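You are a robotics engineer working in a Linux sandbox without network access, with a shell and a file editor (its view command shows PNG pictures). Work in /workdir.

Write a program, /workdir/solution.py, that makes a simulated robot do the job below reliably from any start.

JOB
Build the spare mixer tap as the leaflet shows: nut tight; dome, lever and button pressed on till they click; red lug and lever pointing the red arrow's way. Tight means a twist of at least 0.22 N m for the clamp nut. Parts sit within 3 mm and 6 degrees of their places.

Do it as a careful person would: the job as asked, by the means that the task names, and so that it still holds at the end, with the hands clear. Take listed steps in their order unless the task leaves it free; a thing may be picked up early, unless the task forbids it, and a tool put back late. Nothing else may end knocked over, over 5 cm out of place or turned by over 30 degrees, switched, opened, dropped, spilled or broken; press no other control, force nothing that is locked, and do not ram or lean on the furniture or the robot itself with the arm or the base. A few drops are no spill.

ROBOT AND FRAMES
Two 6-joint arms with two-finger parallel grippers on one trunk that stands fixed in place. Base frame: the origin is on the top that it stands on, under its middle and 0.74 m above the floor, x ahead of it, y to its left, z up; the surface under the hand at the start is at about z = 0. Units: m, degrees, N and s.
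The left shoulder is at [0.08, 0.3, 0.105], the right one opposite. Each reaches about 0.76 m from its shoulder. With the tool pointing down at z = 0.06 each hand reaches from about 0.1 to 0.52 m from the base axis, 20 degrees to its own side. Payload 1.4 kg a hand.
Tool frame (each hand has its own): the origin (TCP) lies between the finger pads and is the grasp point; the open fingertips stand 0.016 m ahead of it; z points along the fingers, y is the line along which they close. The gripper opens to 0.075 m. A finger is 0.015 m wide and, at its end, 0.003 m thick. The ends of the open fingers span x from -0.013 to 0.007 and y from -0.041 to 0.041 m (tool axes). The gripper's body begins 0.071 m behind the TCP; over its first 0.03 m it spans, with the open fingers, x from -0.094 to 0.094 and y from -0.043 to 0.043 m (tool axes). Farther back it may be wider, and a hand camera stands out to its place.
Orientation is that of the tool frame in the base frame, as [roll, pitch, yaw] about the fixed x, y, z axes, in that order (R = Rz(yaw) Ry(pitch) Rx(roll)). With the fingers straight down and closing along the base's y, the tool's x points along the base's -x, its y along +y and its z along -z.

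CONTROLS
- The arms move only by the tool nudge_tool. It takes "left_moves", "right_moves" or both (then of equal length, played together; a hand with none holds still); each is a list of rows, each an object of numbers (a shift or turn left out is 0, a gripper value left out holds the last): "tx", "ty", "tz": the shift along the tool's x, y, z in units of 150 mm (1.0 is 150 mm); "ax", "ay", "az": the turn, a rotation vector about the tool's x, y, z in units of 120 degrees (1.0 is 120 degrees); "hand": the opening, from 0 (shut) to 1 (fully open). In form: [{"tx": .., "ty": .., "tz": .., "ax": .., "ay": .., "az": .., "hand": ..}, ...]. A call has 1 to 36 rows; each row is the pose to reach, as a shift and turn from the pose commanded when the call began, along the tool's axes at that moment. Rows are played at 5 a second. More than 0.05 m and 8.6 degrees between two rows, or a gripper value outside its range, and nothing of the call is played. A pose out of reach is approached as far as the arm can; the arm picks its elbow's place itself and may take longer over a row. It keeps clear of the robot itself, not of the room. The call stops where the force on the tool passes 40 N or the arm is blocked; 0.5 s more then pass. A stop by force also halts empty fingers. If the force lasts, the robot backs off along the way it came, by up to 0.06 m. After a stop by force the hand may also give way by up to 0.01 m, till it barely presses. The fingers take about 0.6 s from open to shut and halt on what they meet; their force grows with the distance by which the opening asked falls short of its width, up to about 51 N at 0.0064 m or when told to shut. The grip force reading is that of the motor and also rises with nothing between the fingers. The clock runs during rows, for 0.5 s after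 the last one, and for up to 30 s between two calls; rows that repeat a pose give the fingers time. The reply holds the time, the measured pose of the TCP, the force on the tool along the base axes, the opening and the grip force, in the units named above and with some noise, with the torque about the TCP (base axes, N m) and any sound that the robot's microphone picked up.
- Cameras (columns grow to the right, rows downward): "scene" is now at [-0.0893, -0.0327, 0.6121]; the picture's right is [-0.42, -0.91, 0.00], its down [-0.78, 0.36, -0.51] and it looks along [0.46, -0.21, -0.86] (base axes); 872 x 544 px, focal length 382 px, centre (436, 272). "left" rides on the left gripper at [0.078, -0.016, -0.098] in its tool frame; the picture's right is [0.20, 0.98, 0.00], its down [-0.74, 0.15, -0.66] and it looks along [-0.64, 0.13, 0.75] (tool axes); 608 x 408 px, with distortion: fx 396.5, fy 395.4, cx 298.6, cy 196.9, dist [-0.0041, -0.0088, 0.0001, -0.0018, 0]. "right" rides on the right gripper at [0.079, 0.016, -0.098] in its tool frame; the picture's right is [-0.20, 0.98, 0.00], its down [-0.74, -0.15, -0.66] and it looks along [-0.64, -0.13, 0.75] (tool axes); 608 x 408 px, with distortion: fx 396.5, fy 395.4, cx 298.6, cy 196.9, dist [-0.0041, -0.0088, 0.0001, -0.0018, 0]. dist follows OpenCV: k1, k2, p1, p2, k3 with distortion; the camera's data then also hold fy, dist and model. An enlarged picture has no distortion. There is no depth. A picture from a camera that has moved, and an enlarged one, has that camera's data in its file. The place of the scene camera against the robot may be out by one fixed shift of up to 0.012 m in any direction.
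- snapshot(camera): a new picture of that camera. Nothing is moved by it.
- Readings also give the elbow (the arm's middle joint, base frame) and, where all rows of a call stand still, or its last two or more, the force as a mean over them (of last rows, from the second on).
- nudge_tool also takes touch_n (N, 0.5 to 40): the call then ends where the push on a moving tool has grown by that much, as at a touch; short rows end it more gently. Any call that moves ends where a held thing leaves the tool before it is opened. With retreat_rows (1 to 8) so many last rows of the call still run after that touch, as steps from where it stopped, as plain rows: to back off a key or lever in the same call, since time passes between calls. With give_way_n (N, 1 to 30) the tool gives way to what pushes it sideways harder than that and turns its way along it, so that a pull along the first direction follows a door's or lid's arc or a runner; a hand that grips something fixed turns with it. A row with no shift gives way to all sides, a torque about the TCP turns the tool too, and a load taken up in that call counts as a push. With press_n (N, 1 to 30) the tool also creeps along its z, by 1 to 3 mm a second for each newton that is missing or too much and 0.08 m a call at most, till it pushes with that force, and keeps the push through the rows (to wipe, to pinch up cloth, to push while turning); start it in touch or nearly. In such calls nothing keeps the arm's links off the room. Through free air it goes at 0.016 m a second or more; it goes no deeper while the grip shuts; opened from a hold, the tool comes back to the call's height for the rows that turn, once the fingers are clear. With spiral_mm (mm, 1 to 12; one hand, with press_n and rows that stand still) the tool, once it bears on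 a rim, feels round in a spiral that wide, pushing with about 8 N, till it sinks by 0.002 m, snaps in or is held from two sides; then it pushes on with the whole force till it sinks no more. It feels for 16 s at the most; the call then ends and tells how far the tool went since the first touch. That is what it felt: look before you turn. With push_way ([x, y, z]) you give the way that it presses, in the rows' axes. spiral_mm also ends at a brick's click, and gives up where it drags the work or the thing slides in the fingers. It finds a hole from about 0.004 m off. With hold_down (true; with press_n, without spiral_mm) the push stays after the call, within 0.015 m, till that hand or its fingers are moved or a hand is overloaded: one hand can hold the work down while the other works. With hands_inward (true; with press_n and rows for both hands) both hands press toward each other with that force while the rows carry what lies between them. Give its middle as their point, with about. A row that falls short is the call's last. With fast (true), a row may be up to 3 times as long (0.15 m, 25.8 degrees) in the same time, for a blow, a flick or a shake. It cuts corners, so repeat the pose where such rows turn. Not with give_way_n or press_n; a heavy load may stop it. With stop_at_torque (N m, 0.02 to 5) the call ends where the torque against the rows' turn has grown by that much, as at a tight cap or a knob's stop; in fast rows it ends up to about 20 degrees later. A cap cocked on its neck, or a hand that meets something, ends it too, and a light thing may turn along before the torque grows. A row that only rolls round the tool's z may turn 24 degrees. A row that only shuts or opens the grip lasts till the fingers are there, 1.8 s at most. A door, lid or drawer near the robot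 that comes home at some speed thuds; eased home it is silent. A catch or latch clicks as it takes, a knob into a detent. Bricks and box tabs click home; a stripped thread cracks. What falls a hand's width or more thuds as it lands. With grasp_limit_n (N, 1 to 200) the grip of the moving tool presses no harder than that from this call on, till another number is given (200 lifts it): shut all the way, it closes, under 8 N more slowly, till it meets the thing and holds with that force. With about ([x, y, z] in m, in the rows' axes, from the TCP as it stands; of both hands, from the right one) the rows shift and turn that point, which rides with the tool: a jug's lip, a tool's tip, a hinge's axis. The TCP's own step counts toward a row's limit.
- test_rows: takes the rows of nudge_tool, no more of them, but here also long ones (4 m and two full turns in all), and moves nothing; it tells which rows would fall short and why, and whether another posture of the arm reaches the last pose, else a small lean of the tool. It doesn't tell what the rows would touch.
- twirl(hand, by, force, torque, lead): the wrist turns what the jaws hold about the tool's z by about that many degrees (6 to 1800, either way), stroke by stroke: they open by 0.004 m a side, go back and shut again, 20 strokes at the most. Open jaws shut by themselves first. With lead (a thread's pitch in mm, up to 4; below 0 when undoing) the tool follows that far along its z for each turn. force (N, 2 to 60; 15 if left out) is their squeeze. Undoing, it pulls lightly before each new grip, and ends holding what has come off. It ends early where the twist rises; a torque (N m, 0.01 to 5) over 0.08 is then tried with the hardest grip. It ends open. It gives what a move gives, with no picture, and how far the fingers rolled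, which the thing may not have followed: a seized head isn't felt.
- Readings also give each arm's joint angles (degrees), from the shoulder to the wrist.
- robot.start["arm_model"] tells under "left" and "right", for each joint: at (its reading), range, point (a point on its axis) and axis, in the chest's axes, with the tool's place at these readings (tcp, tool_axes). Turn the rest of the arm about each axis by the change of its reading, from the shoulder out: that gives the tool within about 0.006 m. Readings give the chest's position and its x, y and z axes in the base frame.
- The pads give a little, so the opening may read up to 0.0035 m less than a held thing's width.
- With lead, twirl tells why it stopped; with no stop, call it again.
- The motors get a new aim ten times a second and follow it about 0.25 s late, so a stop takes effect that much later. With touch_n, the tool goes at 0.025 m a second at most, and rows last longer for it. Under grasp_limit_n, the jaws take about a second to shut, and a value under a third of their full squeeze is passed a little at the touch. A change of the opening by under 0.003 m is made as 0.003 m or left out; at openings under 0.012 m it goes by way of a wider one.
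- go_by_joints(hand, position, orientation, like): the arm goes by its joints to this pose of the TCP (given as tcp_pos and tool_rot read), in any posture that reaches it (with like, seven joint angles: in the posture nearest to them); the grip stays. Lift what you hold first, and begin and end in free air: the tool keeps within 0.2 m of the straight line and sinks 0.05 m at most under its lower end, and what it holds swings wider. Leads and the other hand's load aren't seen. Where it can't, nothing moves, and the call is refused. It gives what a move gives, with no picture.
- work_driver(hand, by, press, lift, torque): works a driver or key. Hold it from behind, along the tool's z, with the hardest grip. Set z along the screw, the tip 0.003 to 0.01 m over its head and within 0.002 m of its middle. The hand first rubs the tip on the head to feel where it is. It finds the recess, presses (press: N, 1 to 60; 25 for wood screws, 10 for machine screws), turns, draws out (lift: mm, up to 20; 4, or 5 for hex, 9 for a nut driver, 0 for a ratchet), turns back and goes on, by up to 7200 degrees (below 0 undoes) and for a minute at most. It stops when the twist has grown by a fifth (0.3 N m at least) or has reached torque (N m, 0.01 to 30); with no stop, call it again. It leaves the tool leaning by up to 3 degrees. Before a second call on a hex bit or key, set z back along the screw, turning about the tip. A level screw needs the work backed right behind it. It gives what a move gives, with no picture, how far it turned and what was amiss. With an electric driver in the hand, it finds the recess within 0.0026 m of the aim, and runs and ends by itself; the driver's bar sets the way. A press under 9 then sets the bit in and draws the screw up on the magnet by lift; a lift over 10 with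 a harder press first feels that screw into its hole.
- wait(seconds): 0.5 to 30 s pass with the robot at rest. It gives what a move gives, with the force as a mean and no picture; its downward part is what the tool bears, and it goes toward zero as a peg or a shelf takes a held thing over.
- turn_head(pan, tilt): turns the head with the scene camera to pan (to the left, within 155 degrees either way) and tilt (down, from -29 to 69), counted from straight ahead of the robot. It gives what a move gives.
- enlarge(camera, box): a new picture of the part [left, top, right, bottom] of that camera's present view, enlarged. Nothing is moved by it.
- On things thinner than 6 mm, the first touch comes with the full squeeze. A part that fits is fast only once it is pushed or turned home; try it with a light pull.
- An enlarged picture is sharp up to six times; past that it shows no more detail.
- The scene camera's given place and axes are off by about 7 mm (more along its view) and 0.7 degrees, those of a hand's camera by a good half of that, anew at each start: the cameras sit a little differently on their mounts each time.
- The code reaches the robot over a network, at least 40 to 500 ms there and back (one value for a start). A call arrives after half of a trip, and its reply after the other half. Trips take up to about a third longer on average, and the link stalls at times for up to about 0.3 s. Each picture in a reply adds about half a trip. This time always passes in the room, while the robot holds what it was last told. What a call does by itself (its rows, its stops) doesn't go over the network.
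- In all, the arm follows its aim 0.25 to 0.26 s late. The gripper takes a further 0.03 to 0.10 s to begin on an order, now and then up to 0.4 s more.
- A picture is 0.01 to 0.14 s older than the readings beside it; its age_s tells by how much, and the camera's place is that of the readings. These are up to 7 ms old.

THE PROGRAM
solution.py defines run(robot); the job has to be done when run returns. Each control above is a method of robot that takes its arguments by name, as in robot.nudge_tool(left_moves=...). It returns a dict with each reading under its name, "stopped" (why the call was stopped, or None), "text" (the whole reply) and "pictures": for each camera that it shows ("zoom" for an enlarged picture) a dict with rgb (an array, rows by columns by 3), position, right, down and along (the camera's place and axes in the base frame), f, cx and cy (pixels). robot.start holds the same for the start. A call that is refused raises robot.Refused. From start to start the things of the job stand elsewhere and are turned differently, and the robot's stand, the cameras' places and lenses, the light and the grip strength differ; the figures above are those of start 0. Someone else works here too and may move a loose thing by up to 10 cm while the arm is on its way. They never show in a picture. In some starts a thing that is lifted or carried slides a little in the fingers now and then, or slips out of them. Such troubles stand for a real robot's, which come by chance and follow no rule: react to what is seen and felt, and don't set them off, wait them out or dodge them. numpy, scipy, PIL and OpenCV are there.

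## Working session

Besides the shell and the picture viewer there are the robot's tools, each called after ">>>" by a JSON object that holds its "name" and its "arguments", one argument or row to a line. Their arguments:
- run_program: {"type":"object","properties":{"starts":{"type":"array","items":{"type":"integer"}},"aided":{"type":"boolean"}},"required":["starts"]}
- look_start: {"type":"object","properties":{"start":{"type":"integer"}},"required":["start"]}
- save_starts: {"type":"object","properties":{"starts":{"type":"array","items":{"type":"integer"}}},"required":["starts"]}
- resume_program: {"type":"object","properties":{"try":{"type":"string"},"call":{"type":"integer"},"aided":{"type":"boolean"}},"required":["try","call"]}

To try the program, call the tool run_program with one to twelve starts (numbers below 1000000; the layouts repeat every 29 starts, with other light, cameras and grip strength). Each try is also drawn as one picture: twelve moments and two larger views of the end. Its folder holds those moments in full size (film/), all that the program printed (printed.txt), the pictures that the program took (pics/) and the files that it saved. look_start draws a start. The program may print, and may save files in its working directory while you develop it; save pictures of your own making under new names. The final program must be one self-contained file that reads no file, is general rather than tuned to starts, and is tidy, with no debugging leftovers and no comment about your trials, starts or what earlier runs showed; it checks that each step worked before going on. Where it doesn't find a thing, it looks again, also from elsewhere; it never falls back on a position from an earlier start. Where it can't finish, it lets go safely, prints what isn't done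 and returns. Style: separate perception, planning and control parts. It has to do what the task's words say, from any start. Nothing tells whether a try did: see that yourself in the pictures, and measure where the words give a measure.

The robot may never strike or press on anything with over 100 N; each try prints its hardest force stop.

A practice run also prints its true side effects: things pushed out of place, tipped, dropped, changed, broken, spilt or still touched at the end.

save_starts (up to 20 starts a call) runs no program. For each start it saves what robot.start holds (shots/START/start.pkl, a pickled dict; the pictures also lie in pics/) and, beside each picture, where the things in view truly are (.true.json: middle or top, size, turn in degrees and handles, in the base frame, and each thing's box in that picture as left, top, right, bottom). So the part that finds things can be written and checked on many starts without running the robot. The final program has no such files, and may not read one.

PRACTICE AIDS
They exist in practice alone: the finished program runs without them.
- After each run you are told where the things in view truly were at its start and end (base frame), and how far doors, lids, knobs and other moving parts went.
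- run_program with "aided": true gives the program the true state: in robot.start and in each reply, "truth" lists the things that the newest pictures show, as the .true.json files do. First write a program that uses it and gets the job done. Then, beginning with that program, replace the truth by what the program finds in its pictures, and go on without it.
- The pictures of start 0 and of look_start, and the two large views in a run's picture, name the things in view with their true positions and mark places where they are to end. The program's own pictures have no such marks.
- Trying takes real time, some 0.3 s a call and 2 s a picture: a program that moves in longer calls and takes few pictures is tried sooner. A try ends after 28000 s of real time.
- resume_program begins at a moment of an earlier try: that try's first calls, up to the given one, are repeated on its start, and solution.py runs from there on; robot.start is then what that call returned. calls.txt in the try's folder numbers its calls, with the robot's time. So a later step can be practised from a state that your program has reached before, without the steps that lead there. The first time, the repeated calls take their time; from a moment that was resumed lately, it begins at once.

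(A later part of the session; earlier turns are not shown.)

View /workdir/runs/056_start233/film.png

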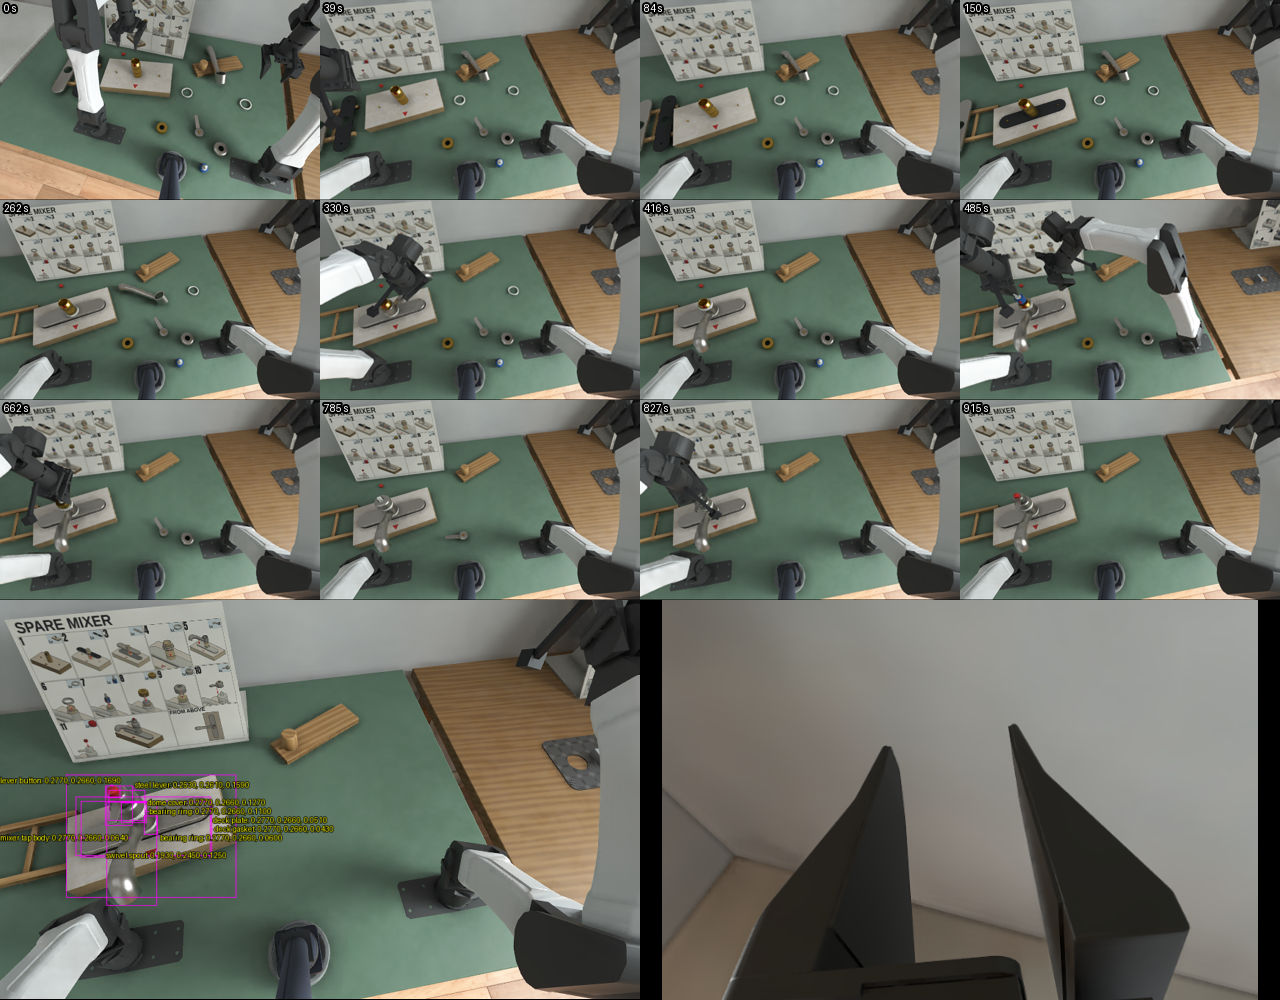

